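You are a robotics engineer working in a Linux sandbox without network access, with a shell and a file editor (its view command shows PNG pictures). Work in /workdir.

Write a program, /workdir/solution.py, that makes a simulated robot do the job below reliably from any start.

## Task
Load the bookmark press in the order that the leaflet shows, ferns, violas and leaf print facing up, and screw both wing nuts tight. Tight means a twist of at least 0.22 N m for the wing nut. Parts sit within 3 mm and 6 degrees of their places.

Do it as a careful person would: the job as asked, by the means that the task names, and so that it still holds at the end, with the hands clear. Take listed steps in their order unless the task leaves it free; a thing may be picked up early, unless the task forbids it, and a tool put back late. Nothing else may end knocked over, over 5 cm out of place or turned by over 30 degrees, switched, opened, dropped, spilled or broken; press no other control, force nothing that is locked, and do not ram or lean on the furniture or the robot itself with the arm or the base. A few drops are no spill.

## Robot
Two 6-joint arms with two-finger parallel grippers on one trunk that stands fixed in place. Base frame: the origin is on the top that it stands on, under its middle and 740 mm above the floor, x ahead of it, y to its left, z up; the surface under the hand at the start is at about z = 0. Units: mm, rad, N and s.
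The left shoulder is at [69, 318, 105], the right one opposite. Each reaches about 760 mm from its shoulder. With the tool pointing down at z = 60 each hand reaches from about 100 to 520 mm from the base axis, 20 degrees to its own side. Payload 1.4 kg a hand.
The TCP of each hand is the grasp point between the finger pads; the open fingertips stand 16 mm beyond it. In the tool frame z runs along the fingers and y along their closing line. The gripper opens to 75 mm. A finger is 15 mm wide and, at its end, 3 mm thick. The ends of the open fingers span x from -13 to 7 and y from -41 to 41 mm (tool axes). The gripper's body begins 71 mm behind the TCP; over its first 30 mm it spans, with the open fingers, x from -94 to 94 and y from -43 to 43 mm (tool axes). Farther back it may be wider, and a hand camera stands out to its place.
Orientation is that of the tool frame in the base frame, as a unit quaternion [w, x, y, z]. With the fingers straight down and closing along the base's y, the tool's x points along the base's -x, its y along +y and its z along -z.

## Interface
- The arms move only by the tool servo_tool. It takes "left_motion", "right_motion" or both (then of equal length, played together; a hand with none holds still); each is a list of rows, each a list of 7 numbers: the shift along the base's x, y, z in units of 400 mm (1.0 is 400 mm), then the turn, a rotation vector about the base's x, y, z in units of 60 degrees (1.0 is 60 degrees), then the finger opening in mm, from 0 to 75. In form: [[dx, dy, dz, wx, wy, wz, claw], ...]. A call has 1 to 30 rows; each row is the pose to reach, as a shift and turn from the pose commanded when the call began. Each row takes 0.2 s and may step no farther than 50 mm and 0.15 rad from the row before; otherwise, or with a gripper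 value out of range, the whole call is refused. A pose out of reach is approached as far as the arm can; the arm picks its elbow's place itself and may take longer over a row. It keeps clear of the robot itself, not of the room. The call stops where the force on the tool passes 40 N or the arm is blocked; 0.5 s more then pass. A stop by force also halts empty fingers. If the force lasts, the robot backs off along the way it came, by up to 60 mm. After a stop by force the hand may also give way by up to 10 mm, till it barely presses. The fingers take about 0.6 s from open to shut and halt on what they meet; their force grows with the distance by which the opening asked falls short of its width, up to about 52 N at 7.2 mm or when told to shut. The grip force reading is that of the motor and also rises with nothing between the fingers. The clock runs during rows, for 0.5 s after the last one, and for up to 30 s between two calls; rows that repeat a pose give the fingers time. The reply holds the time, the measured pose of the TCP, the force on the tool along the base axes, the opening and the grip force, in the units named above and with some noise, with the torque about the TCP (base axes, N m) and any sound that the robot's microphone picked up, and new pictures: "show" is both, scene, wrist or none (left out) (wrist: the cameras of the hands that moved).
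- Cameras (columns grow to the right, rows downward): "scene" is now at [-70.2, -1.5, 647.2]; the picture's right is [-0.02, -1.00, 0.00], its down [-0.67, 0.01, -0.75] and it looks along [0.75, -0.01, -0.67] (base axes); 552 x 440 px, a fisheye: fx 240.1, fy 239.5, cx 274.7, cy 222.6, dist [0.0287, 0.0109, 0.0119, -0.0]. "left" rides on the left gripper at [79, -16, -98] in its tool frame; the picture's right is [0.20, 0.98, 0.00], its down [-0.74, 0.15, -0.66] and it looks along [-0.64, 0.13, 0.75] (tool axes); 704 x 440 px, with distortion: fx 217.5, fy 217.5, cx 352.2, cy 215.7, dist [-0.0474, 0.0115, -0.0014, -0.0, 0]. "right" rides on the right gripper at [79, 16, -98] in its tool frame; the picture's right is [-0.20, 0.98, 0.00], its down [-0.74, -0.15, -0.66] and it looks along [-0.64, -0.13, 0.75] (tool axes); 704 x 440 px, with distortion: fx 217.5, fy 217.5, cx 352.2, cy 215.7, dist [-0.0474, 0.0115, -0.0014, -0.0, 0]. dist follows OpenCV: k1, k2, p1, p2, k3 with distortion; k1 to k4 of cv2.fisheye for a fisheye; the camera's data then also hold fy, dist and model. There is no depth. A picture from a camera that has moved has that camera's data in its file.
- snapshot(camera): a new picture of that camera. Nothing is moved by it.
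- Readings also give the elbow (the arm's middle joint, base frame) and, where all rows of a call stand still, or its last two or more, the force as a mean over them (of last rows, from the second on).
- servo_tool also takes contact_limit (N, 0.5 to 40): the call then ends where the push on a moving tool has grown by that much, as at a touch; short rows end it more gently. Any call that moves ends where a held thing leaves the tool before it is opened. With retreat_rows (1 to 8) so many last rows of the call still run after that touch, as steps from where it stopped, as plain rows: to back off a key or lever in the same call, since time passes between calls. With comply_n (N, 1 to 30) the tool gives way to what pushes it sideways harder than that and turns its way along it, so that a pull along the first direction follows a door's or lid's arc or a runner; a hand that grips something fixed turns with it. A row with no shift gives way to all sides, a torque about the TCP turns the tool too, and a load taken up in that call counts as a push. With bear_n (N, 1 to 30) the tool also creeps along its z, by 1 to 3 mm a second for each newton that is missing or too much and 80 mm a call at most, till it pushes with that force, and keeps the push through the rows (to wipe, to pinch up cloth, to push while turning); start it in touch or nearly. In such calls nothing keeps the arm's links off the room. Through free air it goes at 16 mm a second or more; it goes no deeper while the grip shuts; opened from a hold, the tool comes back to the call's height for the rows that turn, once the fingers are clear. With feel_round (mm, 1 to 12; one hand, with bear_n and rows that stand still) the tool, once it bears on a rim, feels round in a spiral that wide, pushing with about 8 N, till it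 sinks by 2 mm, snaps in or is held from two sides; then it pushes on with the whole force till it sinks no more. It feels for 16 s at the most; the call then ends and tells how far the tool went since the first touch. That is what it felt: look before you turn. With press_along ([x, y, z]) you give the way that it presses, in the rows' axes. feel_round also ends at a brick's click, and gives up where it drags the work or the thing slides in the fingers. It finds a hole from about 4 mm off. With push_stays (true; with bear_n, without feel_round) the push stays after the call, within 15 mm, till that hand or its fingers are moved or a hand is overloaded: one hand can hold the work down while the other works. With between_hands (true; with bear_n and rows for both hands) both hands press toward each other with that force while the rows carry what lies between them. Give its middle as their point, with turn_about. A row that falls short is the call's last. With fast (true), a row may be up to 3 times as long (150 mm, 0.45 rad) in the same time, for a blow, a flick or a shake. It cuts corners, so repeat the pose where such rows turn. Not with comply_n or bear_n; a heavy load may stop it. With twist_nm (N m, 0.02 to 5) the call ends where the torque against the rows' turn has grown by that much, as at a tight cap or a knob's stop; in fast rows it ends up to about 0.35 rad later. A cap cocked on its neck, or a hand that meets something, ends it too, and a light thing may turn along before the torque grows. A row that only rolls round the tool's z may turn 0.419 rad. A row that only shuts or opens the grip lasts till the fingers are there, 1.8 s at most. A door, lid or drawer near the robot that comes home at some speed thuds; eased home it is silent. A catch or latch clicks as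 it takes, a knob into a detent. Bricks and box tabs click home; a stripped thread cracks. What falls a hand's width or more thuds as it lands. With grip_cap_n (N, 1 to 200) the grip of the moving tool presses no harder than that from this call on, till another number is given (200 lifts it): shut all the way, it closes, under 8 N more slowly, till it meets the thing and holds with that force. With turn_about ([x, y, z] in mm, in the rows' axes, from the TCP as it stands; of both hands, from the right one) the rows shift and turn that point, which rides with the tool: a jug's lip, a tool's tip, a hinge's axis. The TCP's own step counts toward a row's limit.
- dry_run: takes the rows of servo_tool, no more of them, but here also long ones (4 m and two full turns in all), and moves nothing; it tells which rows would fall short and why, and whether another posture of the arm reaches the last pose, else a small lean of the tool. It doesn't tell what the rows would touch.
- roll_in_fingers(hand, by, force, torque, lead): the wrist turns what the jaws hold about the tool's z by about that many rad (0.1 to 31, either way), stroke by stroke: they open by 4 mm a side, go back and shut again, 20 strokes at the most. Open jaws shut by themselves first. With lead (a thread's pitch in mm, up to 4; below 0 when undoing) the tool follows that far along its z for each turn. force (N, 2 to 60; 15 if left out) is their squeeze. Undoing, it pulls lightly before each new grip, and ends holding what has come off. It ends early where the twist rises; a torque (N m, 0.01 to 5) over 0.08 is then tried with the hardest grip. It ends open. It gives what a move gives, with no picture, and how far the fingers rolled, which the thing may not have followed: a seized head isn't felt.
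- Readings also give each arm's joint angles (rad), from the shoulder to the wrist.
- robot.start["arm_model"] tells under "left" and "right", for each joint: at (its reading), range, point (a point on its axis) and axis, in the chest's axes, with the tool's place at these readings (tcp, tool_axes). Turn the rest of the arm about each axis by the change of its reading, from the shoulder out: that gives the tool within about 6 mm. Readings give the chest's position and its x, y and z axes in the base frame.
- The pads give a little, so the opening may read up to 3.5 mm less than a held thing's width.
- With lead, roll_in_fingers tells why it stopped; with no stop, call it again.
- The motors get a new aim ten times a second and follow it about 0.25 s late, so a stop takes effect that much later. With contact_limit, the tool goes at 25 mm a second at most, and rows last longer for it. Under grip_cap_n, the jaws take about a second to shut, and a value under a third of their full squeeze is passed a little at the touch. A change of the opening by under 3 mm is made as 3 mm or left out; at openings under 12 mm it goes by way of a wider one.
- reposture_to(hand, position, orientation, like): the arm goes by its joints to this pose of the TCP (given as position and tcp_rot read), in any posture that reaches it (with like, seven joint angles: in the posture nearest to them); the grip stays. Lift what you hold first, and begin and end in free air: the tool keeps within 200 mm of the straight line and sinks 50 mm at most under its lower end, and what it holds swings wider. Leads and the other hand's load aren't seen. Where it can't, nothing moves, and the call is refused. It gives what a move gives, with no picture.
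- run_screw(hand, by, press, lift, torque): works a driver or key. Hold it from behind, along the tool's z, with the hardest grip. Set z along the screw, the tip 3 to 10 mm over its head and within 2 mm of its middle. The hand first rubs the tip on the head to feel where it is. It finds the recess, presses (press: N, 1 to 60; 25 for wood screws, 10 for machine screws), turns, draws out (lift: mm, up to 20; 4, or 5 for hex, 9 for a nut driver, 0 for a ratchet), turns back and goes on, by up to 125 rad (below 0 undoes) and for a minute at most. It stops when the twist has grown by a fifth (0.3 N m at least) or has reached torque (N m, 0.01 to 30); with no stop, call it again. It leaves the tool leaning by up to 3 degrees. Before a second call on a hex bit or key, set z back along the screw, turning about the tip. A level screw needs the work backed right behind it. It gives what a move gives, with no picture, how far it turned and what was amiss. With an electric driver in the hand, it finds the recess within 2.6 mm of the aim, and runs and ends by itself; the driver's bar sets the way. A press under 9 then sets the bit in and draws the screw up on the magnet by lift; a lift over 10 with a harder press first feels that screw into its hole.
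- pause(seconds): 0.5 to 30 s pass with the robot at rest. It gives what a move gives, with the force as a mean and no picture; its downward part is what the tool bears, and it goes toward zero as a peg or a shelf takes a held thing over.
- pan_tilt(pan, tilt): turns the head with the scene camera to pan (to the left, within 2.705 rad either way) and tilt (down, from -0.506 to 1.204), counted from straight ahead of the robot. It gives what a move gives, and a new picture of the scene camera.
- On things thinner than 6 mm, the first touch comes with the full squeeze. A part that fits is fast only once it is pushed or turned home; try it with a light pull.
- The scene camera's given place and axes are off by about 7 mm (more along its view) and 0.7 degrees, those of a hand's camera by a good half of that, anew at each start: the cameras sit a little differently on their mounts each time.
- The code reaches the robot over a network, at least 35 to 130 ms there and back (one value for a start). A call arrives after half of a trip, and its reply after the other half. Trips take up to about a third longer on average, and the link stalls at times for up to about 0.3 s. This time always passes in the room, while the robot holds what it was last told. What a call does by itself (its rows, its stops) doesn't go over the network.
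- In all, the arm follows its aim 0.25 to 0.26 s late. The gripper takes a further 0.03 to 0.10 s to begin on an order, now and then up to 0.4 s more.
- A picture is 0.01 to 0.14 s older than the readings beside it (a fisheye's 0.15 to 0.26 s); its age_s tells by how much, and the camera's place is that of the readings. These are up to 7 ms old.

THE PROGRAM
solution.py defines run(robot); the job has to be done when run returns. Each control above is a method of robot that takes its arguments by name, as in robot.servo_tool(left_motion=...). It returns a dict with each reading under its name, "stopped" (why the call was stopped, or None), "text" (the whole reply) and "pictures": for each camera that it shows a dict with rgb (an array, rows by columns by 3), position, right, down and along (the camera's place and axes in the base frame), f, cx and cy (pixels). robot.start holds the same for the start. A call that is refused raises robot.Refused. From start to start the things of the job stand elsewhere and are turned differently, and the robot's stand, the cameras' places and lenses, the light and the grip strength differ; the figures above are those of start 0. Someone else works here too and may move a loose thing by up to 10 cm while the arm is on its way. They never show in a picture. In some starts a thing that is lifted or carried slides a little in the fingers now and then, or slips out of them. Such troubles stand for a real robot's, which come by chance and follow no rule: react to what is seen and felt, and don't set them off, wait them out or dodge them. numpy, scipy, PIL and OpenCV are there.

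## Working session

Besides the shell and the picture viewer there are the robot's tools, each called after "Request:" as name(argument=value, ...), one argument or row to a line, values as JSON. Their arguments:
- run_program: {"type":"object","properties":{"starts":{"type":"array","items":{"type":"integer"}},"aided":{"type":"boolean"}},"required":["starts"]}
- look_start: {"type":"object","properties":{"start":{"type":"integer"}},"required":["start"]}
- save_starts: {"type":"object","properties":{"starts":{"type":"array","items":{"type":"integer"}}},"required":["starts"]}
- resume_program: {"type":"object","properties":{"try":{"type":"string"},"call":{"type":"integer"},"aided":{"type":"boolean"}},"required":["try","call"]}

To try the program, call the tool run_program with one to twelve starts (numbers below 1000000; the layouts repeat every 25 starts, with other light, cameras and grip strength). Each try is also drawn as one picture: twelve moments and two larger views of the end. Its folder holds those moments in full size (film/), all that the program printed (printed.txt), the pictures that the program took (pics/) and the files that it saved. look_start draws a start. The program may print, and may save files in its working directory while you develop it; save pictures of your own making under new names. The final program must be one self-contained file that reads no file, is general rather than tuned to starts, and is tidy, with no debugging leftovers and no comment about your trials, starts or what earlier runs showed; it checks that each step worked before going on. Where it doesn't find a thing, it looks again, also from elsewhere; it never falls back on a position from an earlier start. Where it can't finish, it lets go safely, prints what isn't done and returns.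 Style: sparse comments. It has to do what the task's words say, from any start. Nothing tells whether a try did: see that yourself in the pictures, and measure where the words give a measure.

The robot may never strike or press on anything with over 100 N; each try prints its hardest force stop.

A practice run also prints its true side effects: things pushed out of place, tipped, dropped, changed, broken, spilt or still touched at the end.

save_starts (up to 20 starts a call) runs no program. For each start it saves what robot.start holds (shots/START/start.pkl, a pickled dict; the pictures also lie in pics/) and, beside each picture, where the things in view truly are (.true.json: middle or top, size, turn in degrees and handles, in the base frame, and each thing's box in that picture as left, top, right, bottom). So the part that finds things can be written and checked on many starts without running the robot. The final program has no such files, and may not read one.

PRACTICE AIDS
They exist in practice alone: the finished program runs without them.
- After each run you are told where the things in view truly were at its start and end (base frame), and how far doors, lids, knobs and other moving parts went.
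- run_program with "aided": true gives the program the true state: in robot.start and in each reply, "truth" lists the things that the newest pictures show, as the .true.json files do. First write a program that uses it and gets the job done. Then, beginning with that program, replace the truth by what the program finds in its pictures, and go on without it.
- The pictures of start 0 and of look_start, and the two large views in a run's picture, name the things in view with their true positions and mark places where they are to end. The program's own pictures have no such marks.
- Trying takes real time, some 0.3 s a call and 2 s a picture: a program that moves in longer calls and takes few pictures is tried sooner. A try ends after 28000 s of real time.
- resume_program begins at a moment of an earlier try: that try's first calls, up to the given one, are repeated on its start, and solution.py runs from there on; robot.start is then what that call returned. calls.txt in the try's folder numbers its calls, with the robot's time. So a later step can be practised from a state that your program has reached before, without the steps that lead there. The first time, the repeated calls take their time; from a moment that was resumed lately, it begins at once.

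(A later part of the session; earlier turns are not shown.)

View /workdir/a.png

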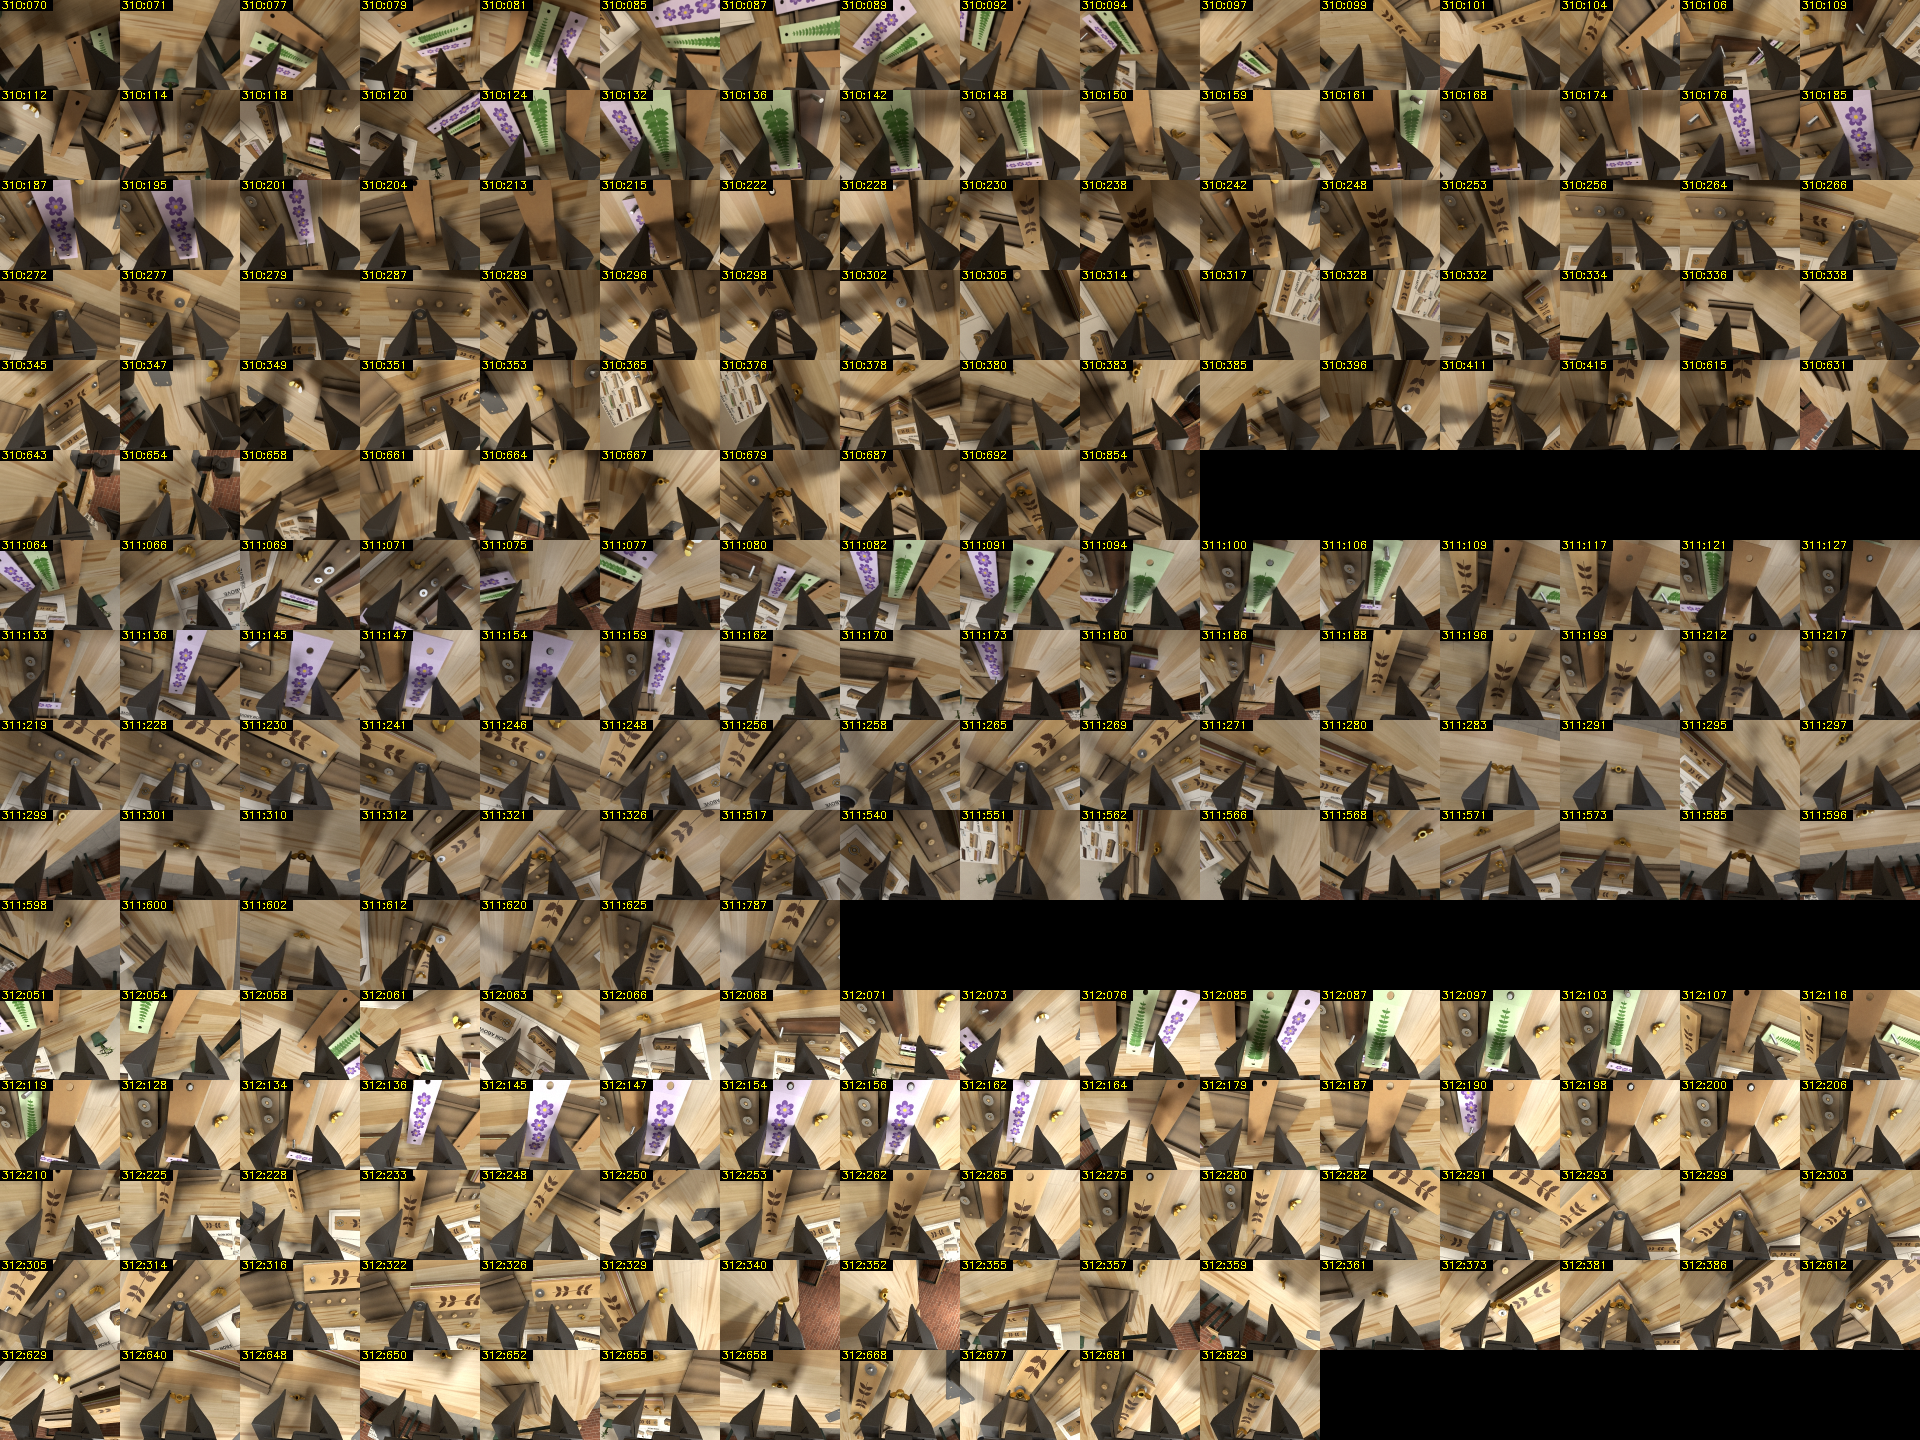

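View /workdir/b.png

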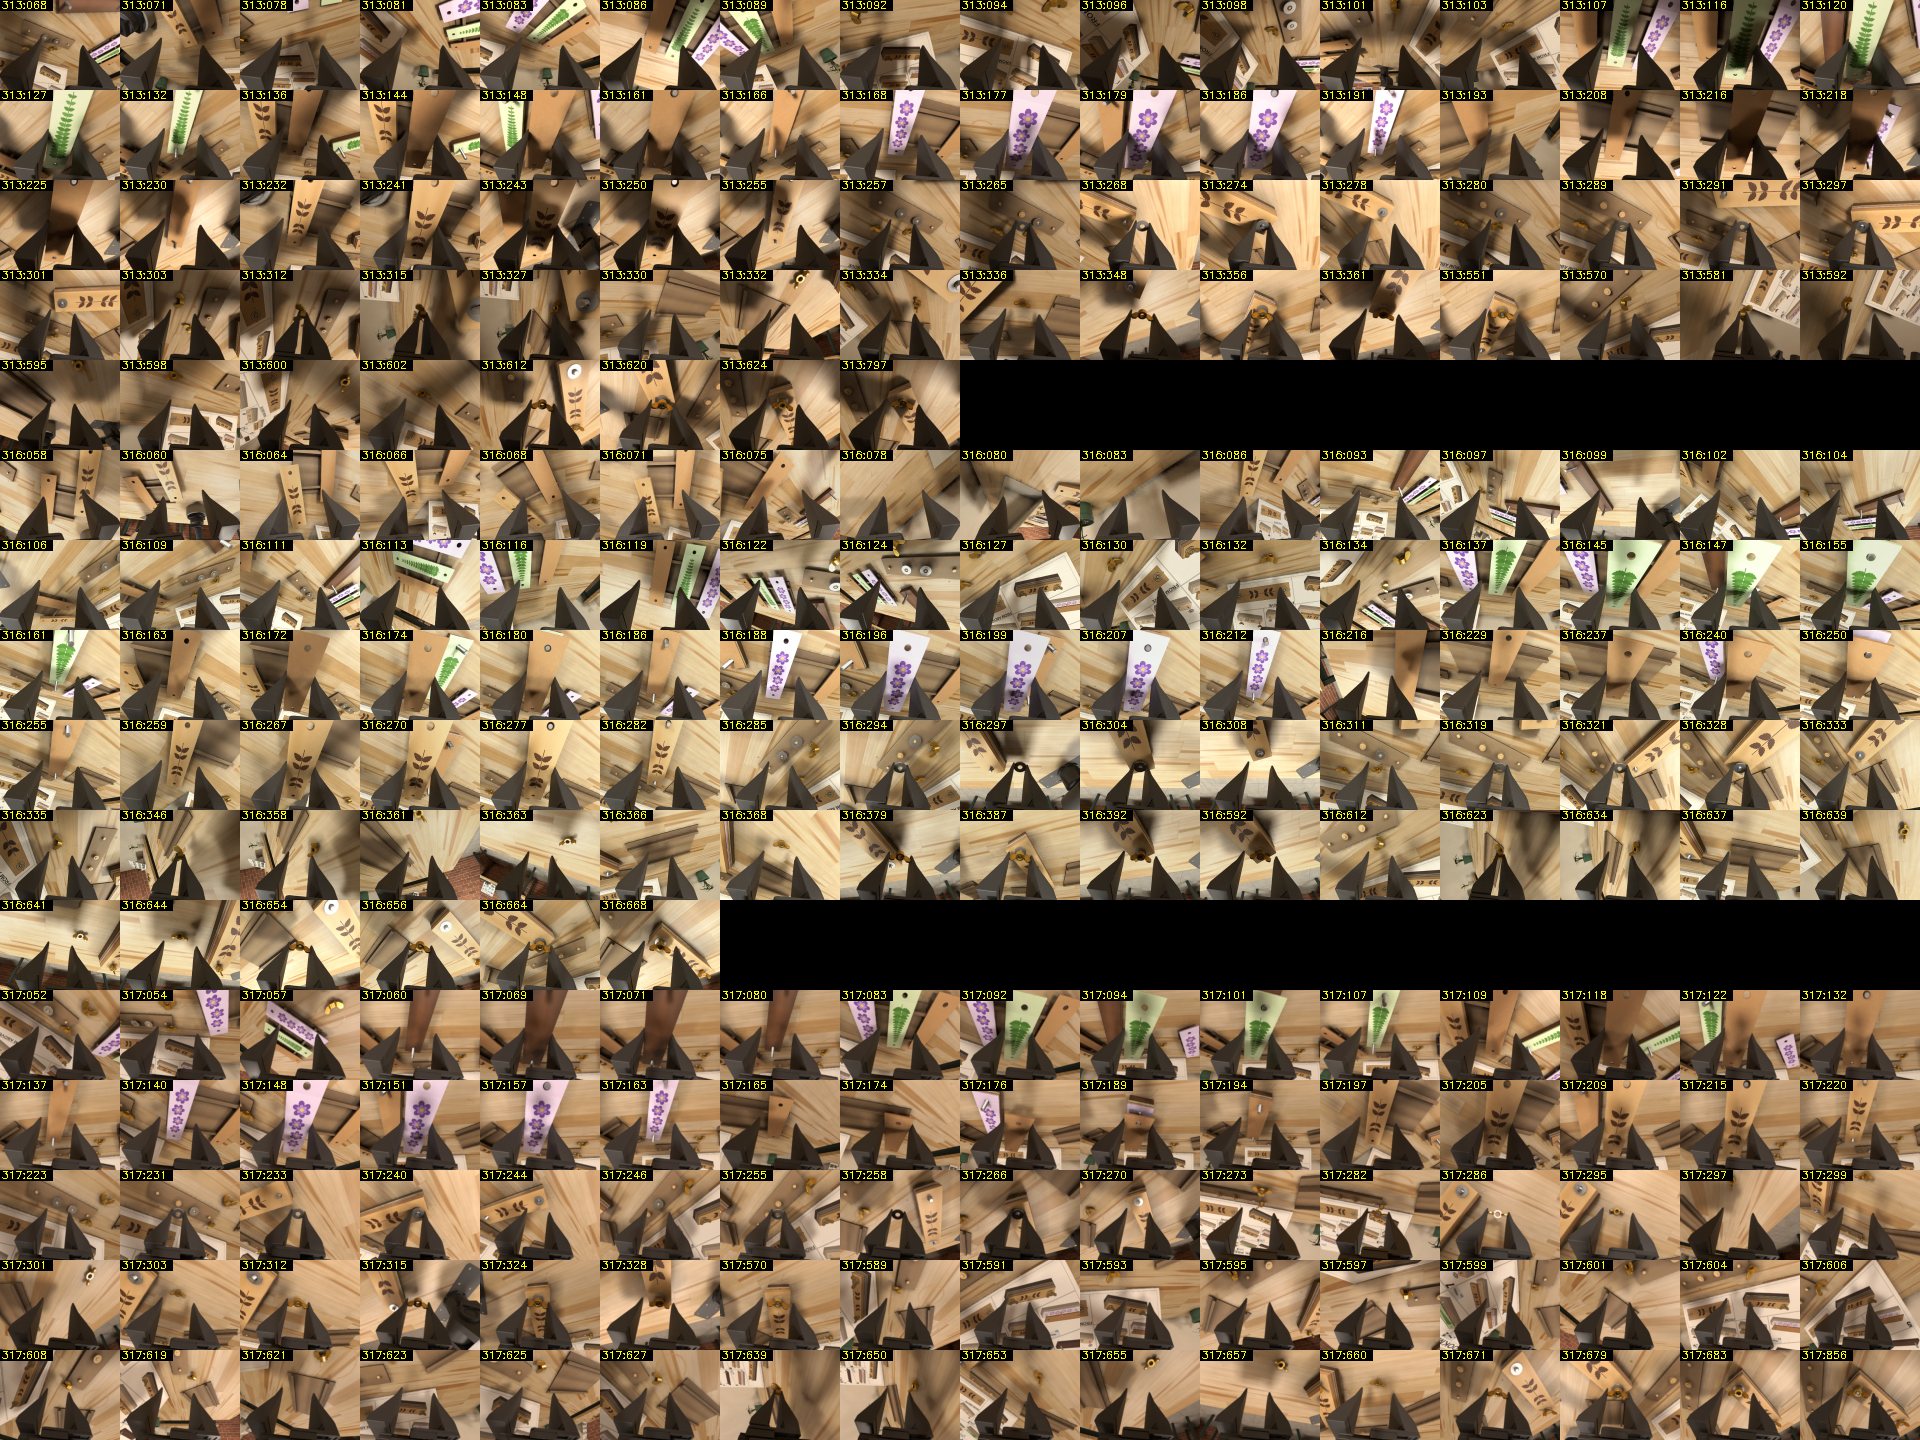

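View /workdir/c.png

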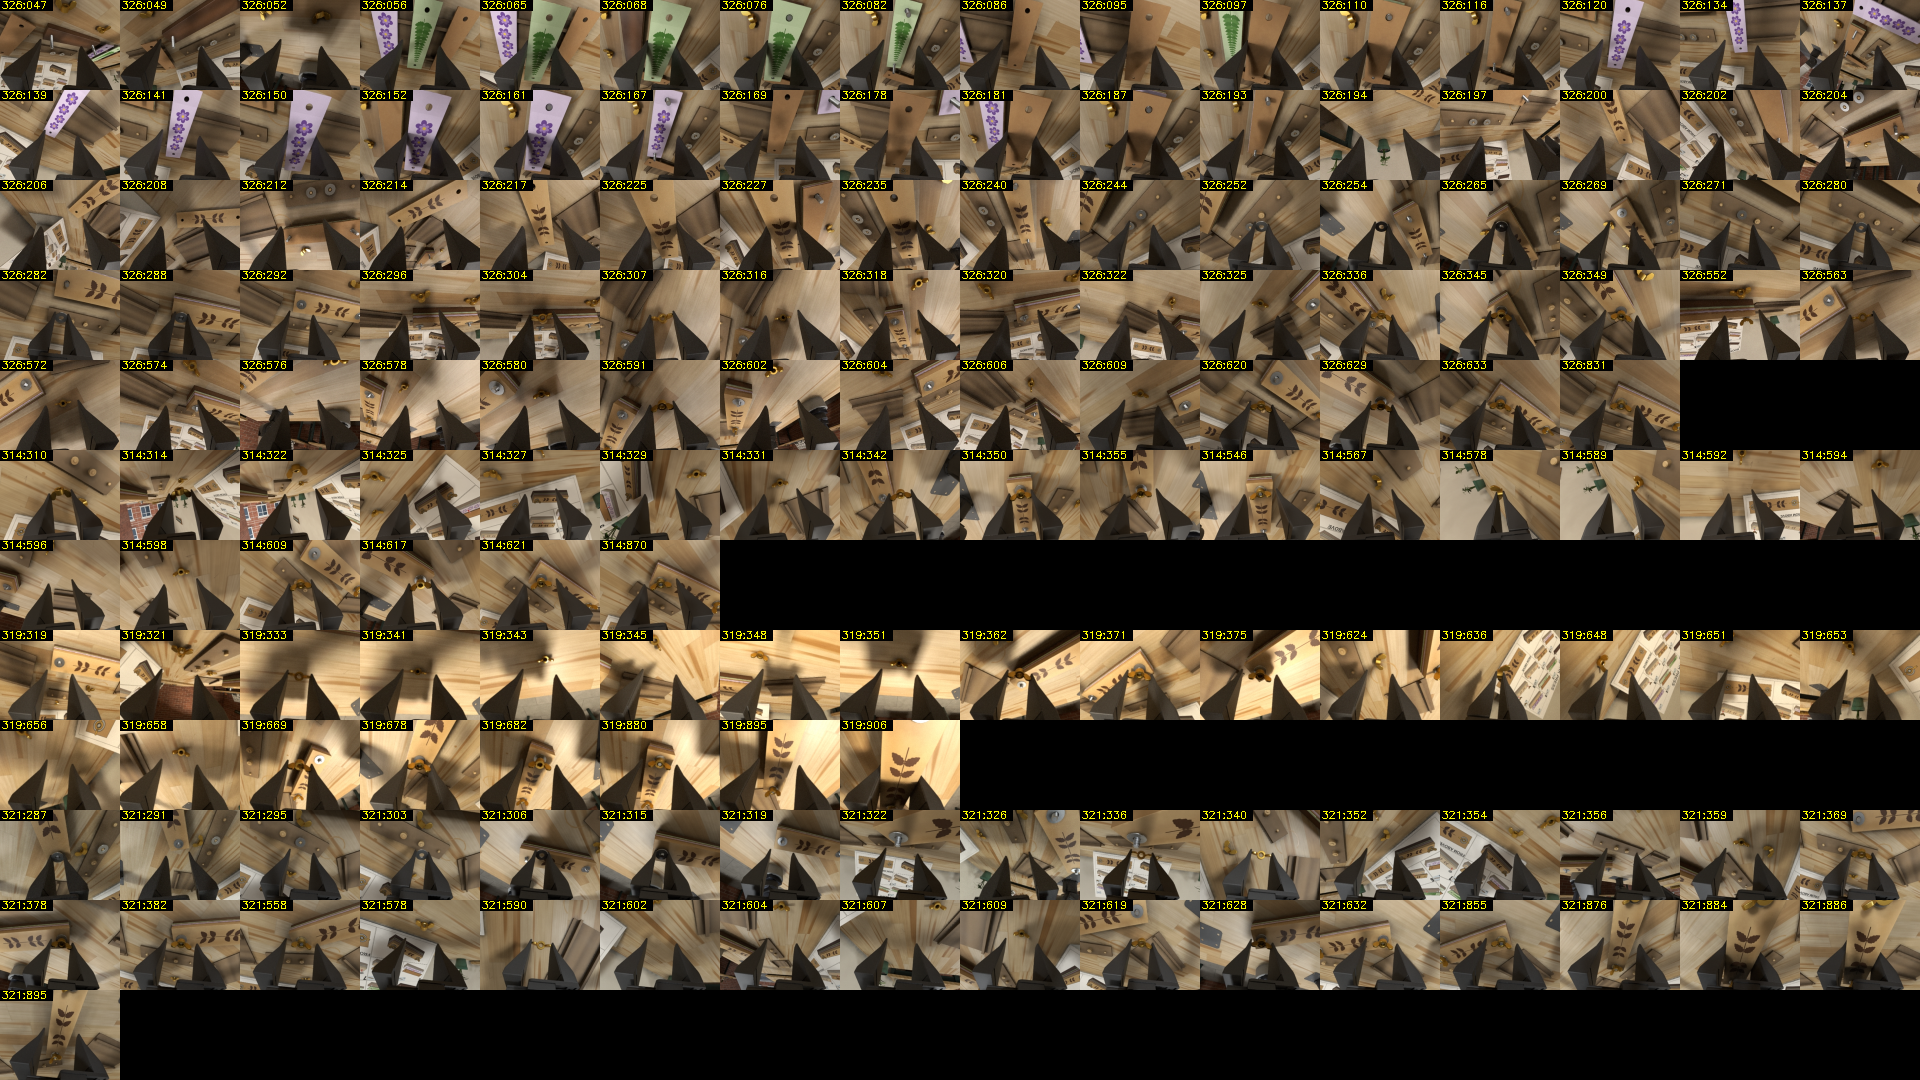

